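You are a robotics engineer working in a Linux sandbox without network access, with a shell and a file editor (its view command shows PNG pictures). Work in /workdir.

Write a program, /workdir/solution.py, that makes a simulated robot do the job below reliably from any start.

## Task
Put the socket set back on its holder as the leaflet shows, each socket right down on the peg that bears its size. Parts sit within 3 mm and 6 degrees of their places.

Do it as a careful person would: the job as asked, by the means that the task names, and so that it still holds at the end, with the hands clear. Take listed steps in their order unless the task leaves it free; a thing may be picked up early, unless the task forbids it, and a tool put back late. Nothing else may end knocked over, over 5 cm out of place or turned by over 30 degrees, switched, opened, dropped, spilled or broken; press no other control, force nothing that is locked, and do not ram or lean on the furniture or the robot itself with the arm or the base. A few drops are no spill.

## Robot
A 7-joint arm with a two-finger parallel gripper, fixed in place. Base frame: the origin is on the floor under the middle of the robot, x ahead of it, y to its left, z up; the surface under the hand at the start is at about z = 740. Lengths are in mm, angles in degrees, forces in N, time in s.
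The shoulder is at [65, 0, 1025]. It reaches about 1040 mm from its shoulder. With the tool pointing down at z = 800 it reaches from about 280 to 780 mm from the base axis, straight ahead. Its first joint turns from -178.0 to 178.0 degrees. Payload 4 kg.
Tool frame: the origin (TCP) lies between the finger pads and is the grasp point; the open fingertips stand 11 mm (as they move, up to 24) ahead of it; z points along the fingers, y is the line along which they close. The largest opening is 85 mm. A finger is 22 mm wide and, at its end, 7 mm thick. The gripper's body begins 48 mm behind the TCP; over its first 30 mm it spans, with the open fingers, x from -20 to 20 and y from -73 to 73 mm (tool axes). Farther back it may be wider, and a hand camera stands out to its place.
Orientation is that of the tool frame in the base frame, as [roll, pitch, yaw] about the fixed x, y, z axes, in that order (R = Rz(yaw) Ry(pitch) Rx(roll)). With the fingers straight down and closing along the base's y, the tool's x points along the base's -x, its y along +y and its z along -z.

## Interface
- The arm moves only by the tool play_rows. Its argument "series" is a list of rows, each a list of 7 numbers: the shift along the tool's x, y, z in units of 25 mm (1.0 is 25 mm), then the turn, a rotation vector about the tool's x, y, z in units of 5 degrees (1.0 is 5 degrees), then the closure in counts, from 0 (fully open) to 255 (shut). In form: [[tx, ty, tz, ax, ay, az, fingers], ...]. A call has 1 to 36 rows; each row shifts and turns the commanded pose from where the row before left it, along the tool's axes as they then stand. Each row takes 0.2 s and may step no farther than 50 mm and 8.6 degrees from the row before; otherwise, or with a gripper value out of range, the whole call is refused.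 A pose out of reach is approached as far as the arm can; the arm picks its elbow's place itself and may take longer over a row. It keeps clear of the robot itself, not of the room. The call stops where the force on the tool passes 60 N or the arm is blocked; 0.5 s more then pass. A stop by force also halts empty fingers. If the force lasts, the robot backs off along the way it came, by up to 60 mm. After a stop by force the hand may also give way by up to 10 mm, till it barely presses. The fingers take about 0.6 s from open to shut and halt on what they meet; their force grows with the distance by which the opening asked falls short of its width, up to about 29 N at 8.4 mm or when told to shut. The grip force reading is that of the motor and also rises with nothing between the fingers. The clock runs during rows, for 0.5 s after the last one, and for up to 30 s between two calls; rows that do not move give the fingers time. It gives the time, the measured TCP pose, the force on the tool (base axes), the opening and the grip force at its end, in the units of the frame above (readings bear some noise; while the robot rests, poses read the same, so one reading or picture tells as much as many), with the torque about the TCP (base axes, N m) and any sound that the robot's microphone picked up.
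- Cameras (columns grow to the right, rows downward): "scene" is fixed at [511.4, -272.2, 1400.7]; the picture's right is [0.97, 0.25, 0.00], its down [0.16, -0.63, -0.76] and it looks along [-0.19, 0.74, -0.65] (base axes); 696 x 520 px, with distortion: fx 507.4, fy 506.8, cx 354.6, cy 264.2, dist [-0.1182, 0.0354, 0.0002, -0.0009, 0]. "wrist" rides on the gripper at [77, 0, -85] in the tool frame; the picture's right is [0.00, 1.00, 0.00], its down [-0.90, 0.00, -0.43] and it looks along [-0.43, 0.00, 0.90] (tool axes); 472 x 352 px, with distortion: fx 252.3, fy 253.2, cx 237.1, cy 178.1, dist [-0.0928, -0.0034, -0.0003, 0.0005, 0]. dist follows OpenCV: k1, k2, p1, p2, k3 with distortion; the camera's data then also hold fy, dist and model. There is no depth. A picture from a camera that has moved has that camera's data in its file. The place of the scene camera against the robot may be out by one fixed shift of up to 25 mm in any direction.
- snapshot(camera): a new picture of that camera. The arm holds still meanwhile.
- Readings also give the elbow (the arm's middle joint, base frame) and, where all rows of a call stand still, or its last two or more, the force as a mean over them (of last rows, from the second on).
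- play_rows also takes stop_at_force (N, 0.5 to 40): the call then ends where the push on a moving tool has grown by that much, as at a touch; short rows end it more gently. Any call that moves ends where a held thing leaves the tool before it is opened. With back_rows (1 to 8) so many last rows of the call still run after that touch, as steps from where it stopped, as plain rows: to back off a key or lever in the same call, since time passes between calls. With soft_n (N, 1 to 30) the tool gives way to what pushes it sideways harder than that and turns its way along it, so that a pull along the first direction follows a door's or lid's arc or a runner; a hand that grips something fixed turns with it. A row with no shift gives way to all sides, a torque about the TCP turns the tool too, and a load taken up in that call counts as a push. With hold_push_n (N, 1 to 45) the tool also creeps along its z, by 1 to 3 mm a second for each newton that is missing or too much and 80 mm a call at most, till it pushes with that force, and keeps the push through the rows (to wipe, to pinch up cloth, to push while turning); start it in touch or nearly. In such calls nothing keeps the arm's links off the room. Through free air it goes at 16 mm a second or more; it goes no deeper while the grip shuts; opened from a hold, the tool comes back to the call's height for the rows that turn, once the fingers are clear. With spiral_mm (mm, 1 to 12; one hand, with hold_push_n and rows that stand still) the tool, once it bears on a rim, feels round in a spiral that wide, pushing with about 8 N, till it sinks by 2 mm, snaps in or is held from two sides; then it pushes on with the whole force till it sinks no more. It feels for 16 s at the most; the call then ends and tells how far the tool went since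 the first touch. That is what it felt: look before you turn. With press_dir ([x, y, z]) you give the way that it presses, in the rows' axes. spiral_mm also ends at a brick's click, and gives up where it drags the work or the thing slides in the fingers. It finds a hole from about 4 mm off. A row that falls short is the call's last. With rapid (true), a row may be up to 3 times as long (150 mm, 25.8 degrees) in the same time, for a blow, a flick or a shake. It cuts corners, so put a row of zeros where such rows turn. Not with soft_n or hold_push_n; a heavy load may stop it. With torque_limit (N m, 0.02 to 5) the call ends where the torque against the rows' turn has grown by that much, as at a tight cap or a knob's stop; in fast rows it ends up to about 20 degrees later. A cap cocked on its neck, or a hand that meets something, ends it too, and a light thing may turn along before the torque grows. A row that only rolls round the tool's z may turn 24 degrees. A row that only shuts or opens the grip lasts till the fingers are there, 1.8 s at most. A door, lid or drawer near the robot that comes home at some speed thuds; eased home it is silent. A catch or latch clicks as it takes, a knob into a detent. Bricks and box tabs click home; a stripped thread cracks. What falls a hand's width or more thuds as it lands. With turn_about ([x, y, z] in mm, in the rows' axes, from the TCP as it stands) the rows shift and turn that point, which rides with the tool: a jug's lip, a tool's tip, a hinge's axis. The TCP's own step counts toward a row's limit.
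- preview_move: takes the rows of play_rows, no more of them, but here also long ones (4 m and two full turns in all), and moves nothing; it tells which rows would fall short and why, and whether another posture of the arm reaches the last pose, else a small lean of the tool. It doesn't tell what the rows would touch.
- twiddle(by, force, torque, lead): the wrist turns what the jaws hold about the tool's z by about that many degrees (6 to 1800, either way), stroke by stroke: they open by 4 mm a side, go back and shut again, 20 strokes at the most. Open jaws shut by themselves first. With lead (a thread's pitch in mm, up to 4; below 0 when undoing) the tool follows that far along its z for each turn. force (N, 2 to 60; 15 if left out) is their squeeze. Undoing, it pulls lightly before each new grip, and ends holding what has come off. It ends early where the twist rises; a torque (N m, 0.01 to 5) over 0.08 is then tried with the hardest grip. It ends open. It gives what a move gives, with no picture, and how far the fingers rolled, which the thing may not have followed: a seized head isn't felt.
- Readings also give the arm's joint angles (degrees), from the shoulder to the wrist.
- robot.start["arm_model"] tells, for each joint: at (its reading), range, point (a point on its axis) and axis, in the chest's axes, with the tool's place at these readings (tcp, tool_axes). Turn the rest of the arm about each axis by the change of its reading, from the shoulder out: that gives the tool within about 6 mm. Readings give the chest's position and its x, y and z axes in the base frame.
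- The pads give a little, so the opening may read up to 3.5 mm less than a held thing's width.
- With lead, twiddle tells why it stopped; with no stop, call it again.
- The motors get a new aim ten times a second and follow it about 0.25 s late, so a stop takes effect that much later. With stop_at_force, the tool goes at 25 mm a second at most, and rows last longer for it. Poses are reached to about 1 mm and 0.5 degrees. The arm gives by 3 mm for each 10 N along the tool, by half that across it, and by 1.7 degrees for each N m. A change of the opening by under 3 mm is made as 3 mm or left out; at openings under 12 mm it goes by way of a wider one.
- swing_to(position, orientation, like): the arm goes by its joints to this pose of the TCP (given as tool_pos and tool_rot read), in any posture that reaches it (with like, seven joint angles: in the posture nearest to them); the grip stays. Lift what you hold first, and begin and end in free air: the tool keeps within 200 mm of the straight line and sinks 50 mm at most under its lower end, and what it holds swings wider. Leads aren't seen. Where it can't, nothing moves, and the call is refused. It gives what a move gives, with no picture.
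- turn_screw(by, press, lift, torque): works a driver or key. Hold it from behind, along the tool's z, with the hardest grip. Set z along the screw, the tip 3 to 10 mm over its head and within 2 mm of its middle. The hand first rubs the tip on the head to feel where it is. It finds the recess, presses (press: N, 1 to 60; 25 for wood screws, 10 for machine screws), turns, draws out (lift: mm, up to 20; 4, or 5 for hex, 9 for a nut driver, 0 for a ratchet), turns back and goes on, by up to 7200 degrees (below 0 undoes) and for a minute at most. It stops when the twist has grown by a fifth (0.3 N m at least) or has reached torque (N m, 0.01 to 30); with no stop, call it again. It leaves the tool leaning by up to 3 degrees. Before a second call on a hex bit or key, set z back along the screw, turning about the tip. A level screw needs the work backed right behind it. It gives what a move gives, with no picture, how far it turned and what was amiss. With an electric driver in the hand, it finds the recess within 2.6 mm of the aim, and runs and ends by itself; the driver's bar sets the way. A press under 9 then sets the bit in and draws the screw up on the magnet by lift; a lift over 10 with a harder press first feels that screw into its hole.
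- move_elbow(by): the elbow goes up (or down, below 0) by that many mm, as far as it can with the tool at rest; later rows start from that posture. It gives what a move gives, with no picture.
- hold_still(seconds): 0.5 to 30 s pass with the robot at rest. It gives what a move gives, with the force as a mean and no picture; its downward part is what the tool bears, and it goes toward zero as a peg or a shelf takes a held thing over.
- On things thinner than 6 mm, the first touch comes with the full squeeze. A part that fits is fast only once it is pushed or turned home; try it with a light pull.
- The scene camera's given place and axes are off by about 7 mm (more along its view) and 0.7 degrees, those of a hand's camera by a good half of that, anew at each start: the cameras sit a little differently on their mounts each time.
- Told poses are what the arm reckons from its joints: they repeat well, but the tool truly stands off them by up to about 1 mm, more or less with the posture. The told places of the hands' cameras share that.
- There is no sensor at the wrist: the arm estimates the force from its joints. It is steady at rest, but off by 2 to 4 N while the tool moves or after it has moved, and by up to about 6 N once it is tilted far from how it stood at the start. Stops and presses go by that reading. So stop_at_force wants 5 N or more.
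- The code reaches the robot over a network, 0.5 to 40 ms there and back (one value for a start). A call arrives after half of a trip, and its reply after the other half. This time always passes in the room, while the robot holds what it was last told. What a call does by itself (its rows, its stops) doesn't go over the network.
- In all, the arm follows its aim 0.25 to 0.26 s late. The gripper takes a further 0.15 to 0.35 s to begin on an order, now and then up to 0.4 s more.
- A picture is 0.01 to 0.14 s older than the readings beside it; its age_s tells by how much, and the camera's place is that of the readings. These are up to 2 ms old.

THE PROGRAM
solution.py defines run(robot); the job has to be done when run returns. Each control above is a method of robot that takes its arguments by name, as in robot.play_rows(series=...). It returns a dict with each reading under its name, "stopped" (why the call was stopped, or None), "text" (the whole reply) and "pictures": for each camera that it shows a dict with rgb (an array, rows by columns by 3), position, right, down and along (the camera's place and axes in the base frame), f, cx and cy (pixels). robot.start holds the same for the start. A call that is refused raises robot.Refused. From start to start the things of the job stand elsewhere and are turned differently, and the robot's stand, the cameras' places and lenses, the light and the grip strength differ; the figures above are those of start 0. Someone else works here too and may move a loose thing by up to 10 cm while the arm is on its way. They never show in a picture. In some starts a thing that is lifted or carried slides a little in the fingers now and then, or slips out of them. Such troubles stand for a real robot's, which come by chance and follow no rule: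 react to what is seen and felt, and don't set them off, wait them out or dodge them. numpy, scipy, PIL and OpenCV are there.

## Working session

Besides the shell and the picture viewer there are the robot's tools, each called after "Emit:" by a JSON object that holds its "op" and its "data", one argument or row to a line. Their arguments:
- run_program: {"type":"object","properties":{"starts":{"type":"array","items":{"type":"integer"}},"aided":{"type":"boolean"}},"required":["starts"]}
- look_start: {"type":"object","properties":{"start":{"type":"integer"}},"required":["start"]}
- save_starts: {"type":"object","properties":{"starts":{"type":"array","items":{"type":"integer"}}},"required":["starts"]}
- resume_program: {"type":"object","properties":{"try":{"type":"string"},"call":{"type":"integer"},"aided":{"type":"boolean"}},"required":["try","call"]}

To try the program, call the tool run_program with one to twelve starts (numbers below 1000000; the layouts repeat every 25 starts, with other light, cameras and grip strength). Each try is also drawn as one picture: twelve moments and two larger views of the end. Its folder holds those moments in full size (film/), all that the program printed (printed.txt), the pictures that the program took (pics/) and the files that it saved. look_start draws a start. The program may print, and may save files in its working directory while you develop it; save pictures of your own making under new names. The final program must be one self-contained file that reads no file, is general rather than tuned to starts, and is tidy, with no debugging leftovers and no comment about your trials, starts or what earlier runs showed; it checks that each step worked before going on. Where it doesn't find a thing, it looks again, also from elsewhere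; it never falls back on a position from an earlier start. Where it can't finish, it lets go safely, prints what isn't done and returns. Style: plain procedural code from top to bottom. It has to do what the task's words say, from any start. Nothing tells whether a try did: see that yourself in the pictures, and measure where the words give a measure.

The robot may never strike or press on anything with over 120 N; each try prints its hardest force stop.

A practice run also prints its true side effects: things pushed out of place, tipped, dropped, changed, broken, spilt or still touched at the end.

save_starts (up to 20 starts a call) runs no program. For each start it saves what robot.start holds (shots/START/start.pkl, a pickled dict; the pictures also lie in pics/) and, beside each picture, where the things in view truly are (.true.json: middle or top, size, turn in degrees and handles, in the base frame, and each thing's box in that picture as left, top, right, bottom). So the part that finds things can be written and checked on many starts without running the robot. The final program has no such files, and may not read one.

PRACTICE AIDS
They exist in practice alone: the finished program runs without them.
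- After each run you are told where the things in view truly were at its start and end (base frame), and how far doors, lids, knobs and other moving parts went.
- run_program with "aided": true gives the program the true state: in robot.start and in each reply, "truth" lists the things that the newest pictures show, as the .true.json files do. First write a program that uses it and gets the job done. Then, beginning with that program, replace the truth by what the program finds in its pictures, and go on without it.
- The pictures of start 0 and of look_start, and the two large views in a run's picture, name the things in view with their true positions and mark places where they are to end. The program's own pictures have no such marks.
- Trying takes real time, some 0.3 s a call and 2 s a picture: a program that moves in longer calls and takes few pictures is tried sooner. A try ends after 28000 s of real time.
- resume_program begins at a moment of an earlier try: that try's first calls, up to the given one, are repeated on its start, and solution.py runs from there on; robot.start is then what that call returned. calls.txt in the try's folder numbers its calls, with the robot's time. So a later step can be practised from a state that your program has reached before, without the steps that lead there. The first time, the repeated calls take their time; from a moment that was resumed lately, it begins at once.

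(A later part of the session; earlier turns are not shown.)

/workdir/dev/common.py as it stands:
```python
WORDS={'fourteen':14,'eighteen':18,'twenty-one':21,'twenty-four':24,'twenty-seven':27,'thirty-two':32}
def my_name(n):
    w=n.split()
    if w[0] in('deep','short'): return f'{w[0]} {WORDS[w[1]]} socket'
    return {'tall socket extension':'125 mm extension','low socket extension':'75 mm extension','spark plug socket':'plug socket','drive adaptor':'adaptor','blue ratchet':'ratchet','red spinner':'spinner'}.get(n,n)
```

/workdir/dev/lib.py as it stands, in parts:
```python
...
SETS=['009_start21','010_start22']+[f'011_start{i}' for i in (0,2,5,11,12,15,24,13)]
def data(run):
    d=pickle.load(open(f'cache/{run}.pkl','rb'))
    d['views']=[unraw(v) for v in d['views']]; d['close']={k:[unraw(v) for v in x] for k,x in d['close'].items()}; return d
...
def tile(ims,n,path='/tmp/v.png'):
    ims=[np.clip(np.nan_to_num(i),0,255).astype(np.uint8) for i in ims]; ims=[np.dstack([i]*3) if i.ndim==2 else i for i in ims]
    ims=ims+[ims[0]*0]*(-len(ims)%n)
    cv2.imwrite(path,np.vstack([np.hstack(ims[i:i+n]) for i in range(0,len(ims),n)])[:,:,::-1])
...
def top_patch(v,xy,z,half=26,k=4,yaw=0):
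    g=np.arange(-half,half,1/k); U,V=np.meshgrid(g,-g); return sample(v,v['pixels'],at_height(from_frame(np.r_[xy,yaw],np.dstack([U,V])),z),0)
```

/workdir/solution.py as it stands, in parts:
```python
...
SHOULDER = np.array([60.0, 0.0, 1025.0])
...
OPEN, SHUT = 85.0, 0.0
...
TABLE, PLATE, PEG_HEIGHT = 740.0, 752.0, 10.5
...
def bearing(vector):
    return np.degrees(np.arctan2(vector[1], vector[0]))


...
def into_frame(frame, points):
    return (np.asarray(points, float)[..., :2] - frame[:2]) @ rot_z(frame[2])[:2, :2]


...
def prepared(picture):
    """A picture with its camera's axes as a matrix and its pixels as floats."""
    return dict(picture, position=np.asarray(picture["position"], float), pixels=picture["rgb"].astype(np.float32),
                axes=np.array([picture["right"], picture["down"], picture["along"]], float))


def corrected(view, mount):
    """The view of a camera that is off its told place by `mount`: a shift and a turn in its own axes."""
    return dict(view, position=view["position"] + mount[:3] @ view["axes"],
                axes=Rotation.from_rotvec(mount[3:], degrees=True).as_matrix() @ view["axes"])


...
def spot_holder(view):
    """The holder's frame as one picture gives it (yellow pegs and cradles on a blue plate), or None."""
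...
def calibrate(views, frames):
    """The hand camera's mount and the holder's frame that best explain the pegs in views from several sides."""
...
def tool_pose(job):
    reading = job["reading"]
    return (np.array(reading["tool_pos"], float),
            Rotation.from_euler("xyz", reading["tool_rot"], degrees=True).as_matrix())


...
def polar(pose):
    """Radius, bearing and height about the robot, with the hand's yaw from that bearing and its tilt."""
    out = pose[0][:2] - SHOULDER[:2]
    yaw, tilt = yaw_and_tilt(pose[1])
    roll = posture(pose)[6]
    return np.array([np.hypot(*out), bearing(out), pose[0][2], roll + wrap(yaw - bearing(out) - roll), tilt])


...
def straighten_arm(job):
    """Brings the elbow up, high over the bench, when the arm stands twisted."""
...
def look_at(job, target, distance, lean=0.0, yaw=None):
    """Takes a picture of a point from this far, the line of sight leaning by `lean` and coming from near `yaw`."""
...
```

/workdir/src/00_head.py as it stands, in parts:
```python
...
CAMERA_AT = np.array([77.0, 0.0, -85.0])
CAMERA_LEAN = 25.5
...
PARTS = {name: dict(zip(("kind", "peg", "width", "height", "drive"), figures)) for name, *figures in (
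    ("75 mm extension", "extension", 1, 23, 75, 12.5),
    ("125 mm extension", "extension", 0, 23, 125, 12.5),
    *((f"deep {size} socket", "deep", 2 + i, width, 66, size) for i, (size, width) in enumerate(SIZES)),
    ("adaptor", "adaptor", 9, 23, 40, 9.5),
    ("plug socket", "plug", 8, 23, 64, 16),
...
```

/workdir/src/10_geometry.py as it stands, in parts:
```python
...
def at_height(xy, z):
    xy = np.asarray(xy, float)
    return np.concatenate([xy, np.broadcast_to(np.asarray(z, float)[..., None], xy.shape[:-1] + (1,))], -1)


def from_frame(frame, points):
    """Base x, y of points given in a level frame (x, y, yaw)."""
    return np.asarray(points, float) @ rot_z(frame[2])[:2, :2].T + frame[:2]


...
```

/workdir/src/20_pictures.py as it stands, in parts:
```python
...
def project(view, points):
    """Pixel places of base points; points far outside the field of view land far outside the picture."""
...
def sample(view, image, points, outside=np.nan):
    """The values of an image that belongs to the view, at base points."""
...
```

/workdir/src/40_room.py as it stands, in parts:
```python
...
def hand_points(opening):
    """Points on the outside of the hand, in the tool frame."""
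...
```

View /tmp/v.png

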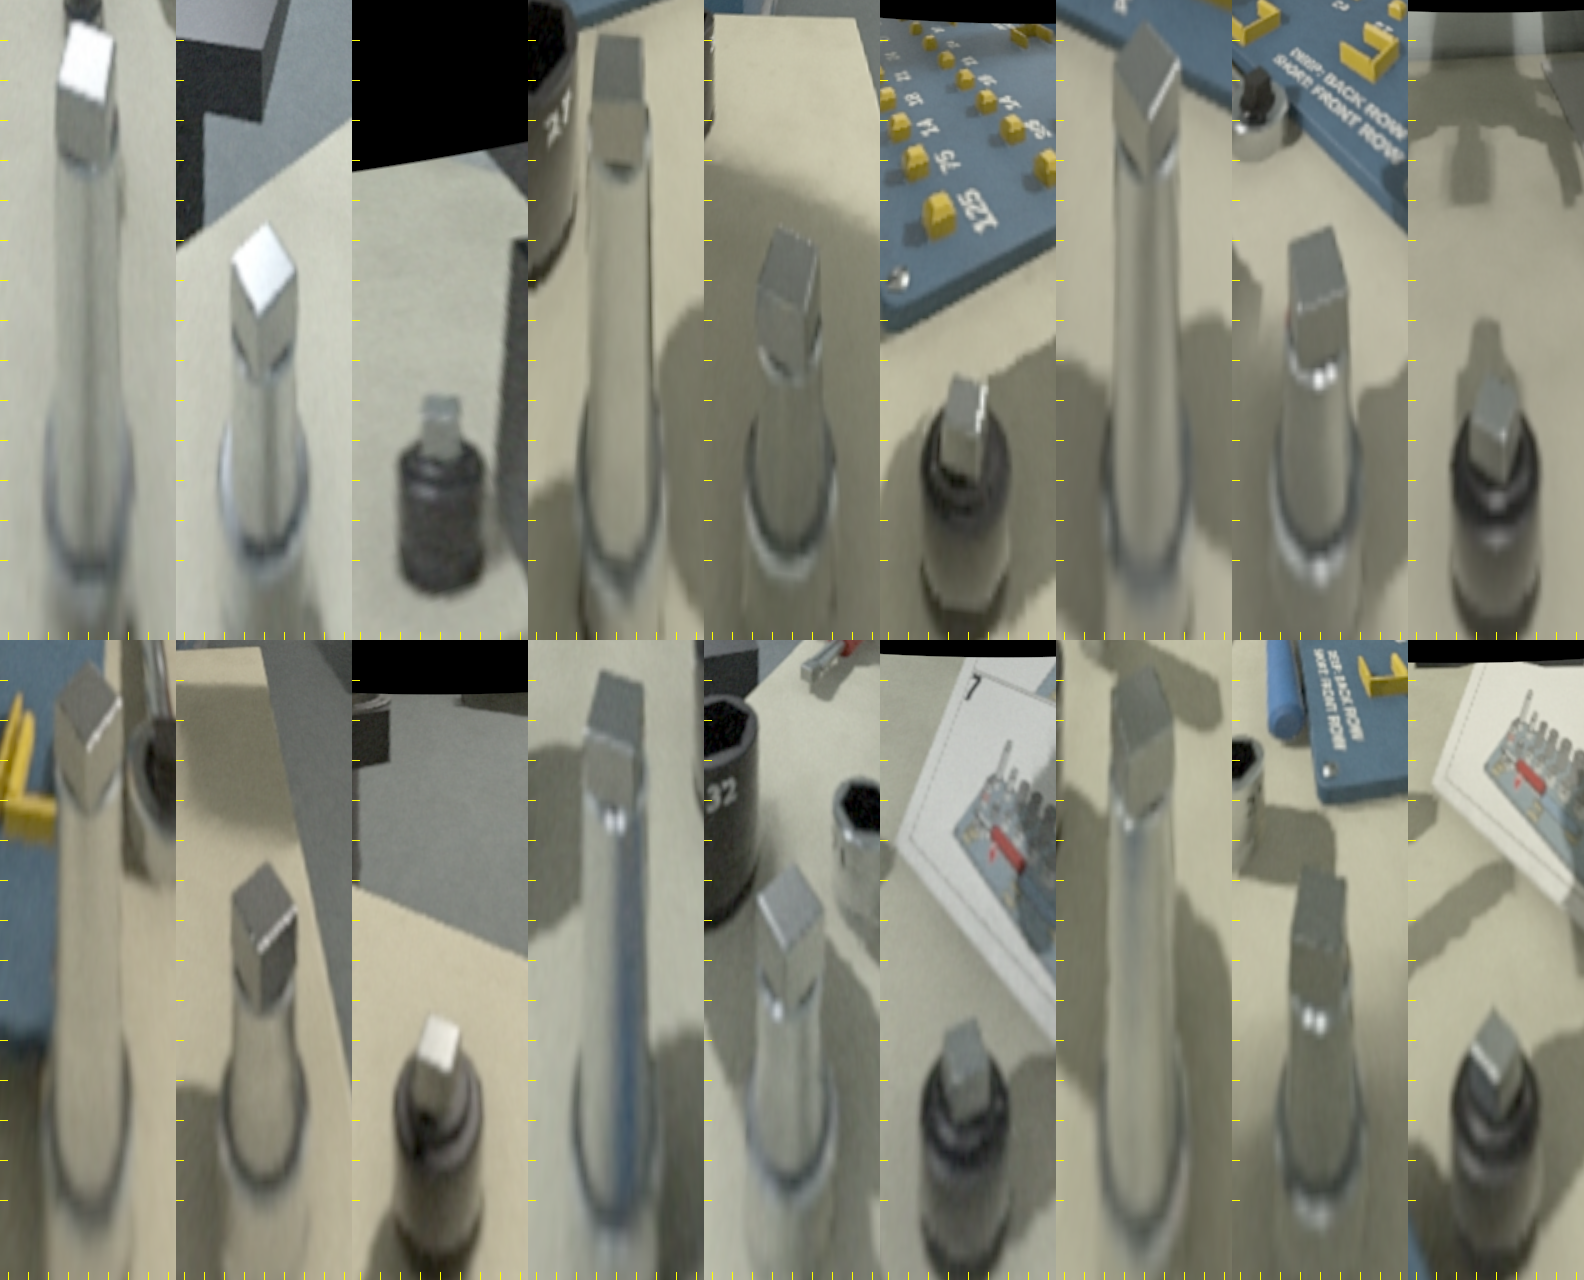

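```bash
cd /workdir && cat > dev/foc.py <<'EOF'
exec(open('dev/lib.py').read())
def finger_mask(view,opening=85.):
    cam=dict(view,position=CAMERA_AT,axes=np.array([[0,1,0],[-np.cos(np.radians(CAMERA_LEAN)),0,-np.sin(np.radians(CAMERA_LEAN))],[-np.sin(np.radians(CAMERA_LEAN)),0,np.cos(np.radians(CAMERA_LEAN))]]))
    pts=hand_points(opening); pts=pts[(pts[:,2]>-75)&(pts[:,0]<30)]
    mask=np.zeros(view['rgb'].shape[:2],np.uint8)
    for p in project(cam,pts).astype(int): cv2.circle(mask,tuple(map(int,p)),14,1,-1)
    return mask>0
def prep(v):
    lg=np.log(cv2.GaussianBlur(v['pixels'],(0,0),0.6)+12)
    lg[finger_mask(v)]=np.nan
    return dict(v,logs=lg)
def focus(views,grid,level,grain,eps=0.03):
    E=0;N=0;L=0
    for v in views:
        im=sample(v,v['logs'],at_height(grid,level))
        gx=cv2.Sobel(im,-1,1,0)/8/grain; gy=cv2.Sobel(im,-1,0,1)/8/grain
        g=gx+1j*gy
        e=(g*g).mean(-1)/((abs(g)**2).mean(-1)+eps**2)
        ok=np.isfinite(e)
        E=E+np.where(ok,e,0); N=N+ok; L=L+np.where(ok,im.mean(-1),0)
    return E/(N+0.7),L/np.maximum(N,1),N
if __name__=='__main__':
    d=data(SETS[2]); views=[prep(v) for v in d['views']]
    grain=1.25
    U,V=np.meshgrid(np.arange(-330,570,grain),np.arange(-350,220,grain))
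    grid=from_frame(d['holder'],np.dstack([U,V]))
    ims=[]
    for lv in (766,778,805,815,865):
        t=time.time(); E,L,N=focus(views,grid,lv,grain); print(time.time()-t)
        ims+=[abs(E)[::-1]*400]
    ims.append(N[::-1]*25)
    tile(ims,2)
    cv2.imwrite('/tmp/m.png',np.where(finger_mask(views[0])[...,None],views[0]['rgb']//2+100,views[0]['rgb'])[:,:,::-1])
EOF
python dev/foc.py
```

```text
0.6649632453918457
0.5736229419708252
0.548020601272583
0.5330982208251953
0.5070693492889404/workdir/dev/foc.py:18: RuntimeWarning: invalid value encountered in divide
  e=(g*g).mean(-1)/((abs(g)**2).mean(-1)+eps**2)
```

View /tmp/v.png

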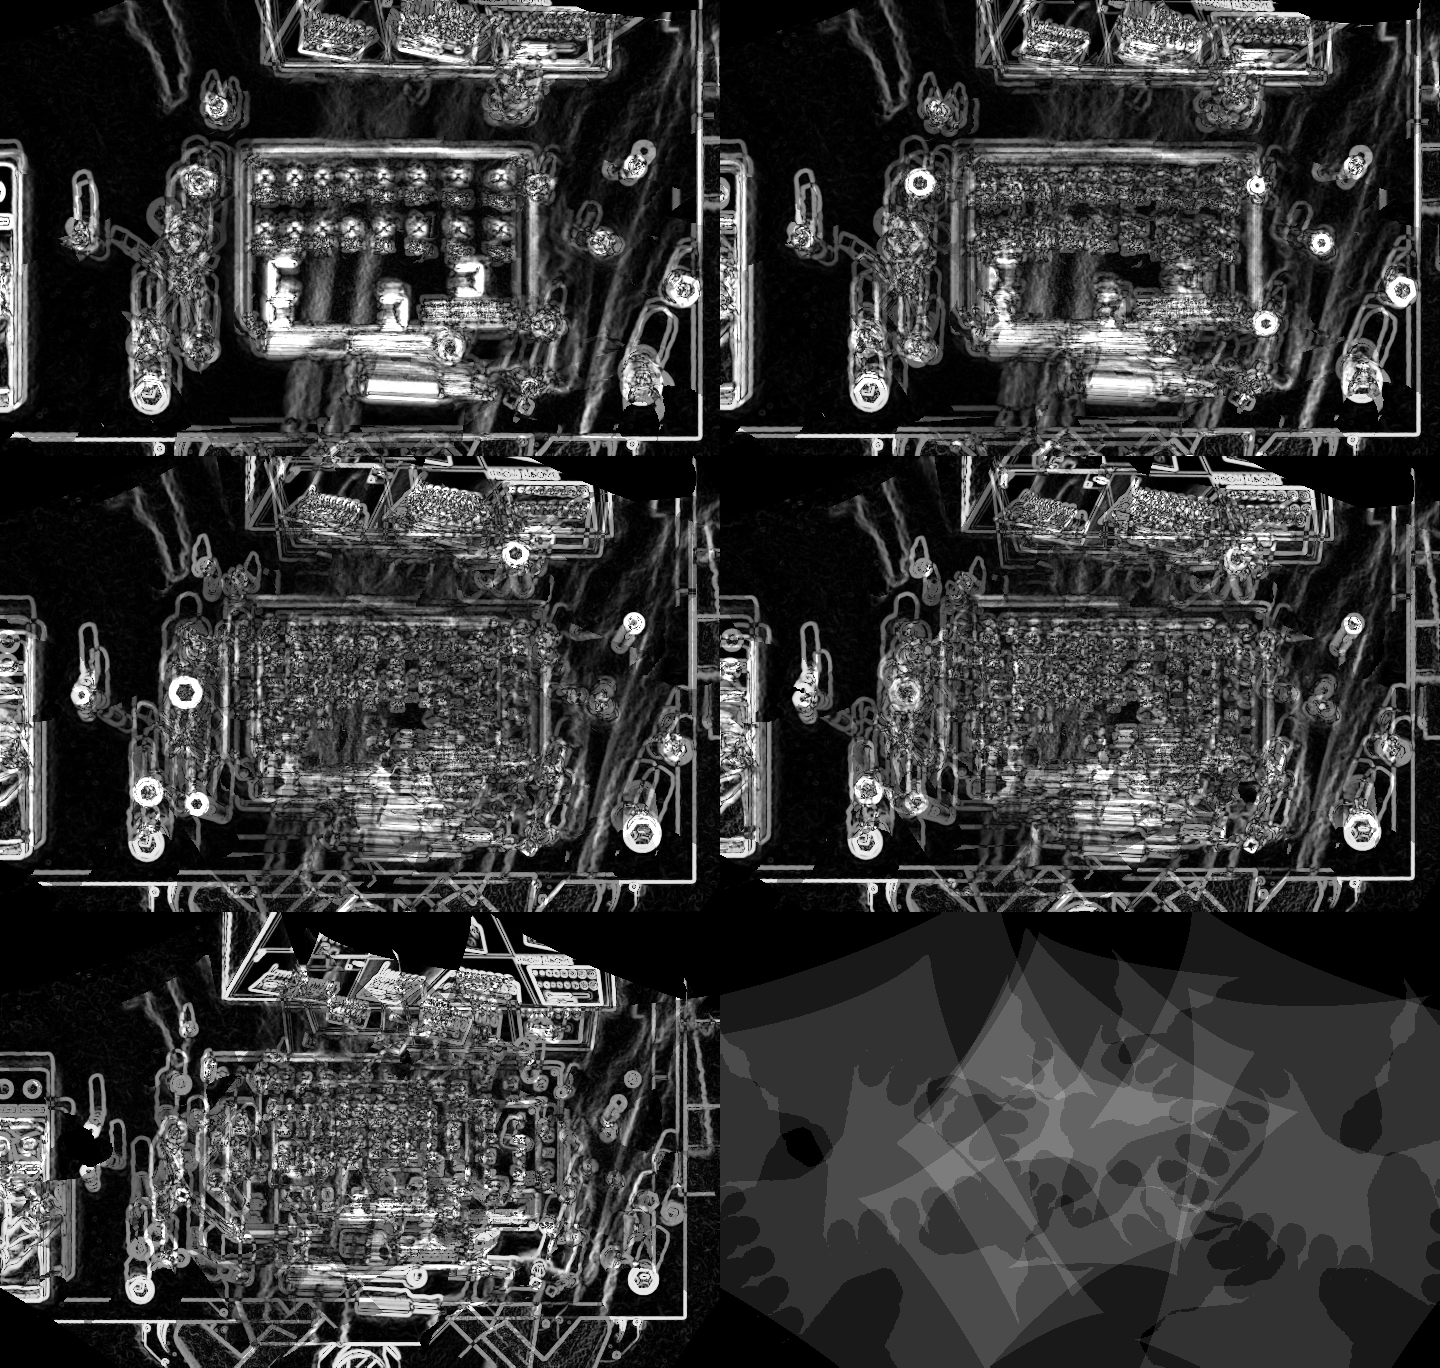

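View /tmp/m.png

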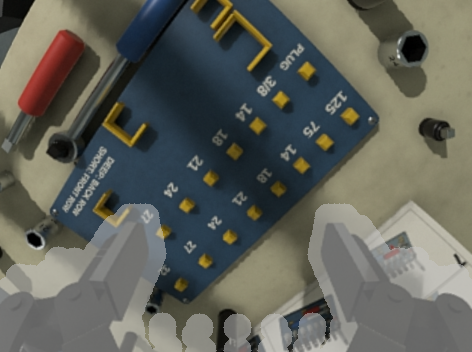

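```bash
cd /workdir && cat > /tmp/a.py <<'EOF'
exec(open('dev/lib.py').read())
ims=[]
for s in SETS[:10]:
    d=data(s)
    for n in PARTS:
        t=d['T'][n]; v=d['close'][n][0]
        im=top_patch(v,t['centre'][:2],t['foot_top_z'][1],half=PARTS[n]['width']/2+3,k=60/(PARTS[n]['width']/2+3),yaw=t['yaw'])[:120,:120]
        l=np.log(im+4); im=(l-np.log(8))/(np.log(220)-np.log(8))*255
        ims.append(im)
tile(ims,16)
EOF
python /tmp/a.py
```

```text
(no output)
```

View /tmp/v.png

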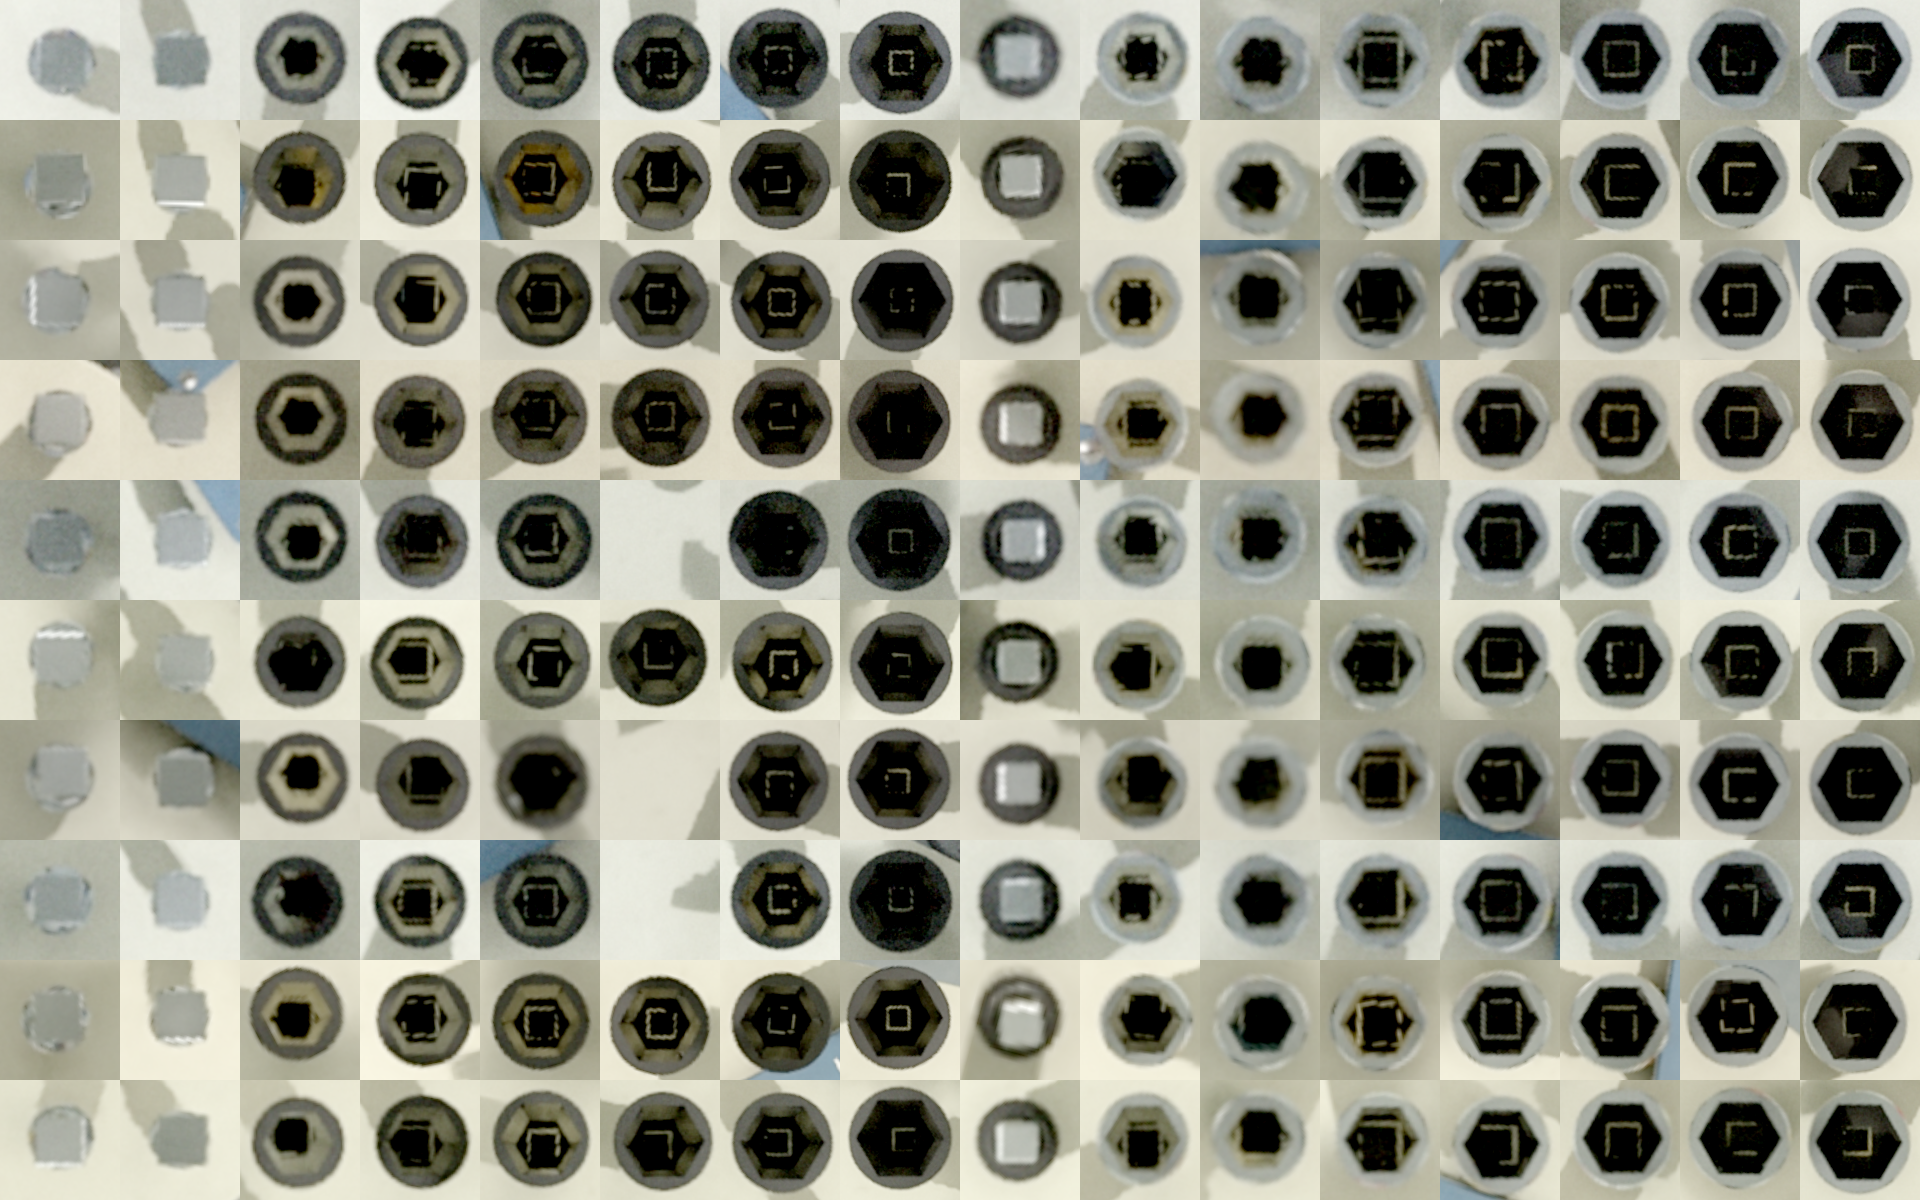

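```bash
cd /workdir && cat > dev/collect.py <<'EOF'
import pickle
def outline(name,lying): return [(0,PARTS[name]['width']/2,PARTS[name]['height'])]
def run(robot):
    job=dict(robot=robot,reading=robot.start,opening=OPEN,mount=np.zeros(6),places={},done=set(),held=None)
    job['aim']=tool_pose(job)
    T={my_name(t['name']):t for t in robot.start['truth']}
    job['holder']=H=spot_holder(prepared(robot.start['pictures']['scene']))
    job['leaflet']=(np.r_[from_frame(H,[150,70]),H[2]],300)
    straighten_arm(job)
    def raw(v): return {k:x for k,x in v.items() if k!='pixels'}
    last={}
    orig=robot.snapshot
    class R:
        def __getattr__(s,k): return getattr(robot,k)
        def snapshot(s,camera):
            r=orig(camera=camera); last.clear(); last.update({my_name(t['name']):t for t in r['truth']}); return r
    job['robot']=R()
    def survey(u,v,d,lean,turn):
        p=from_frame(job['holder'],[u,v]); w=look_at(job,at_height(p,TABLE),d,lean,bearing(p-SHOULDER[:2])+turn)
        for n,t in last.items(): T.setdefault(n,t)
        return w
    views=[]
    side=np.sign(polar(job['aim'])[3])
    for turn,lean,d in ((120,20,300),(45,25,330),(-120,20,300),(-45,0,300)):
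        views.append(survey(150,-50,d,lean,turn*side))
    for i,u in enumerate((-220,-80,70,220,370,500)):
        for v in (-260,-100,60)[::(-1)**i]:
            views.append(survey(u,v,350,0,0))
    job['mount'],job['holder']=calibrate(views)
    views=[corrected(v,job['mount']) for v in views]
    close={}; CT={}
    for n,t in T.items():
        if n in PARTS: job['places'][n]=dict(frame=np.r_[t['centre'][:2],0],foot=TABLE,lying=False)
    job['done']={'125 mm extension'}
    for n,t in sorted(T.items(),key=lambda a:-into_frame(job['holder'],a[1]['centre'])[0]):
        if n not in PARTS and n not in('ratchet','spinner'): continue
        p=at_height(t['centre'][:2],t['foot_top_z'][1]); out=bearing(p[:2]-SHOULDER[:2])
        if n in PARTS:
            close[n]=[raw(look_at(job,p,135,25,out+40))]
            t=last.get(n,t); p=at_height(t['centre'][:2],t['foot_top_z'][1]); job['places'][n]['frame'][:2]=p[:2]
            close[n]+=[raw(look_at(job,p,135,25,out-40)),raw(look_at(job,p,120,0,out-30)),raw(look_at(job,p,120,0,out+10))]
        else:
            close[n]=[raw(look_at(job,p,200,l,out+y)) for l,y in((20,60),(20,-60),(0,0))]
        CT[n]=last.get(n,t)
        if np.linalg.norm(np.subtract(CT[n]['centre'],T[n]['centre']))>3: print('moved',n)
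    pickle.dump(dict(T=T,CT=CT,views=[raw(v) for v in views],close=close,holder=job['holder'],mount=job['mount'],scene=robot.start['pictures']['scene']),open('data.pkl','wb'))
EOF
cat src/*.py dev/common.py dev/collect.py > solution.py; df -h /workdir | tail -1
```

```text
/dev/vda        252G  1.9G   80G   3% /
```

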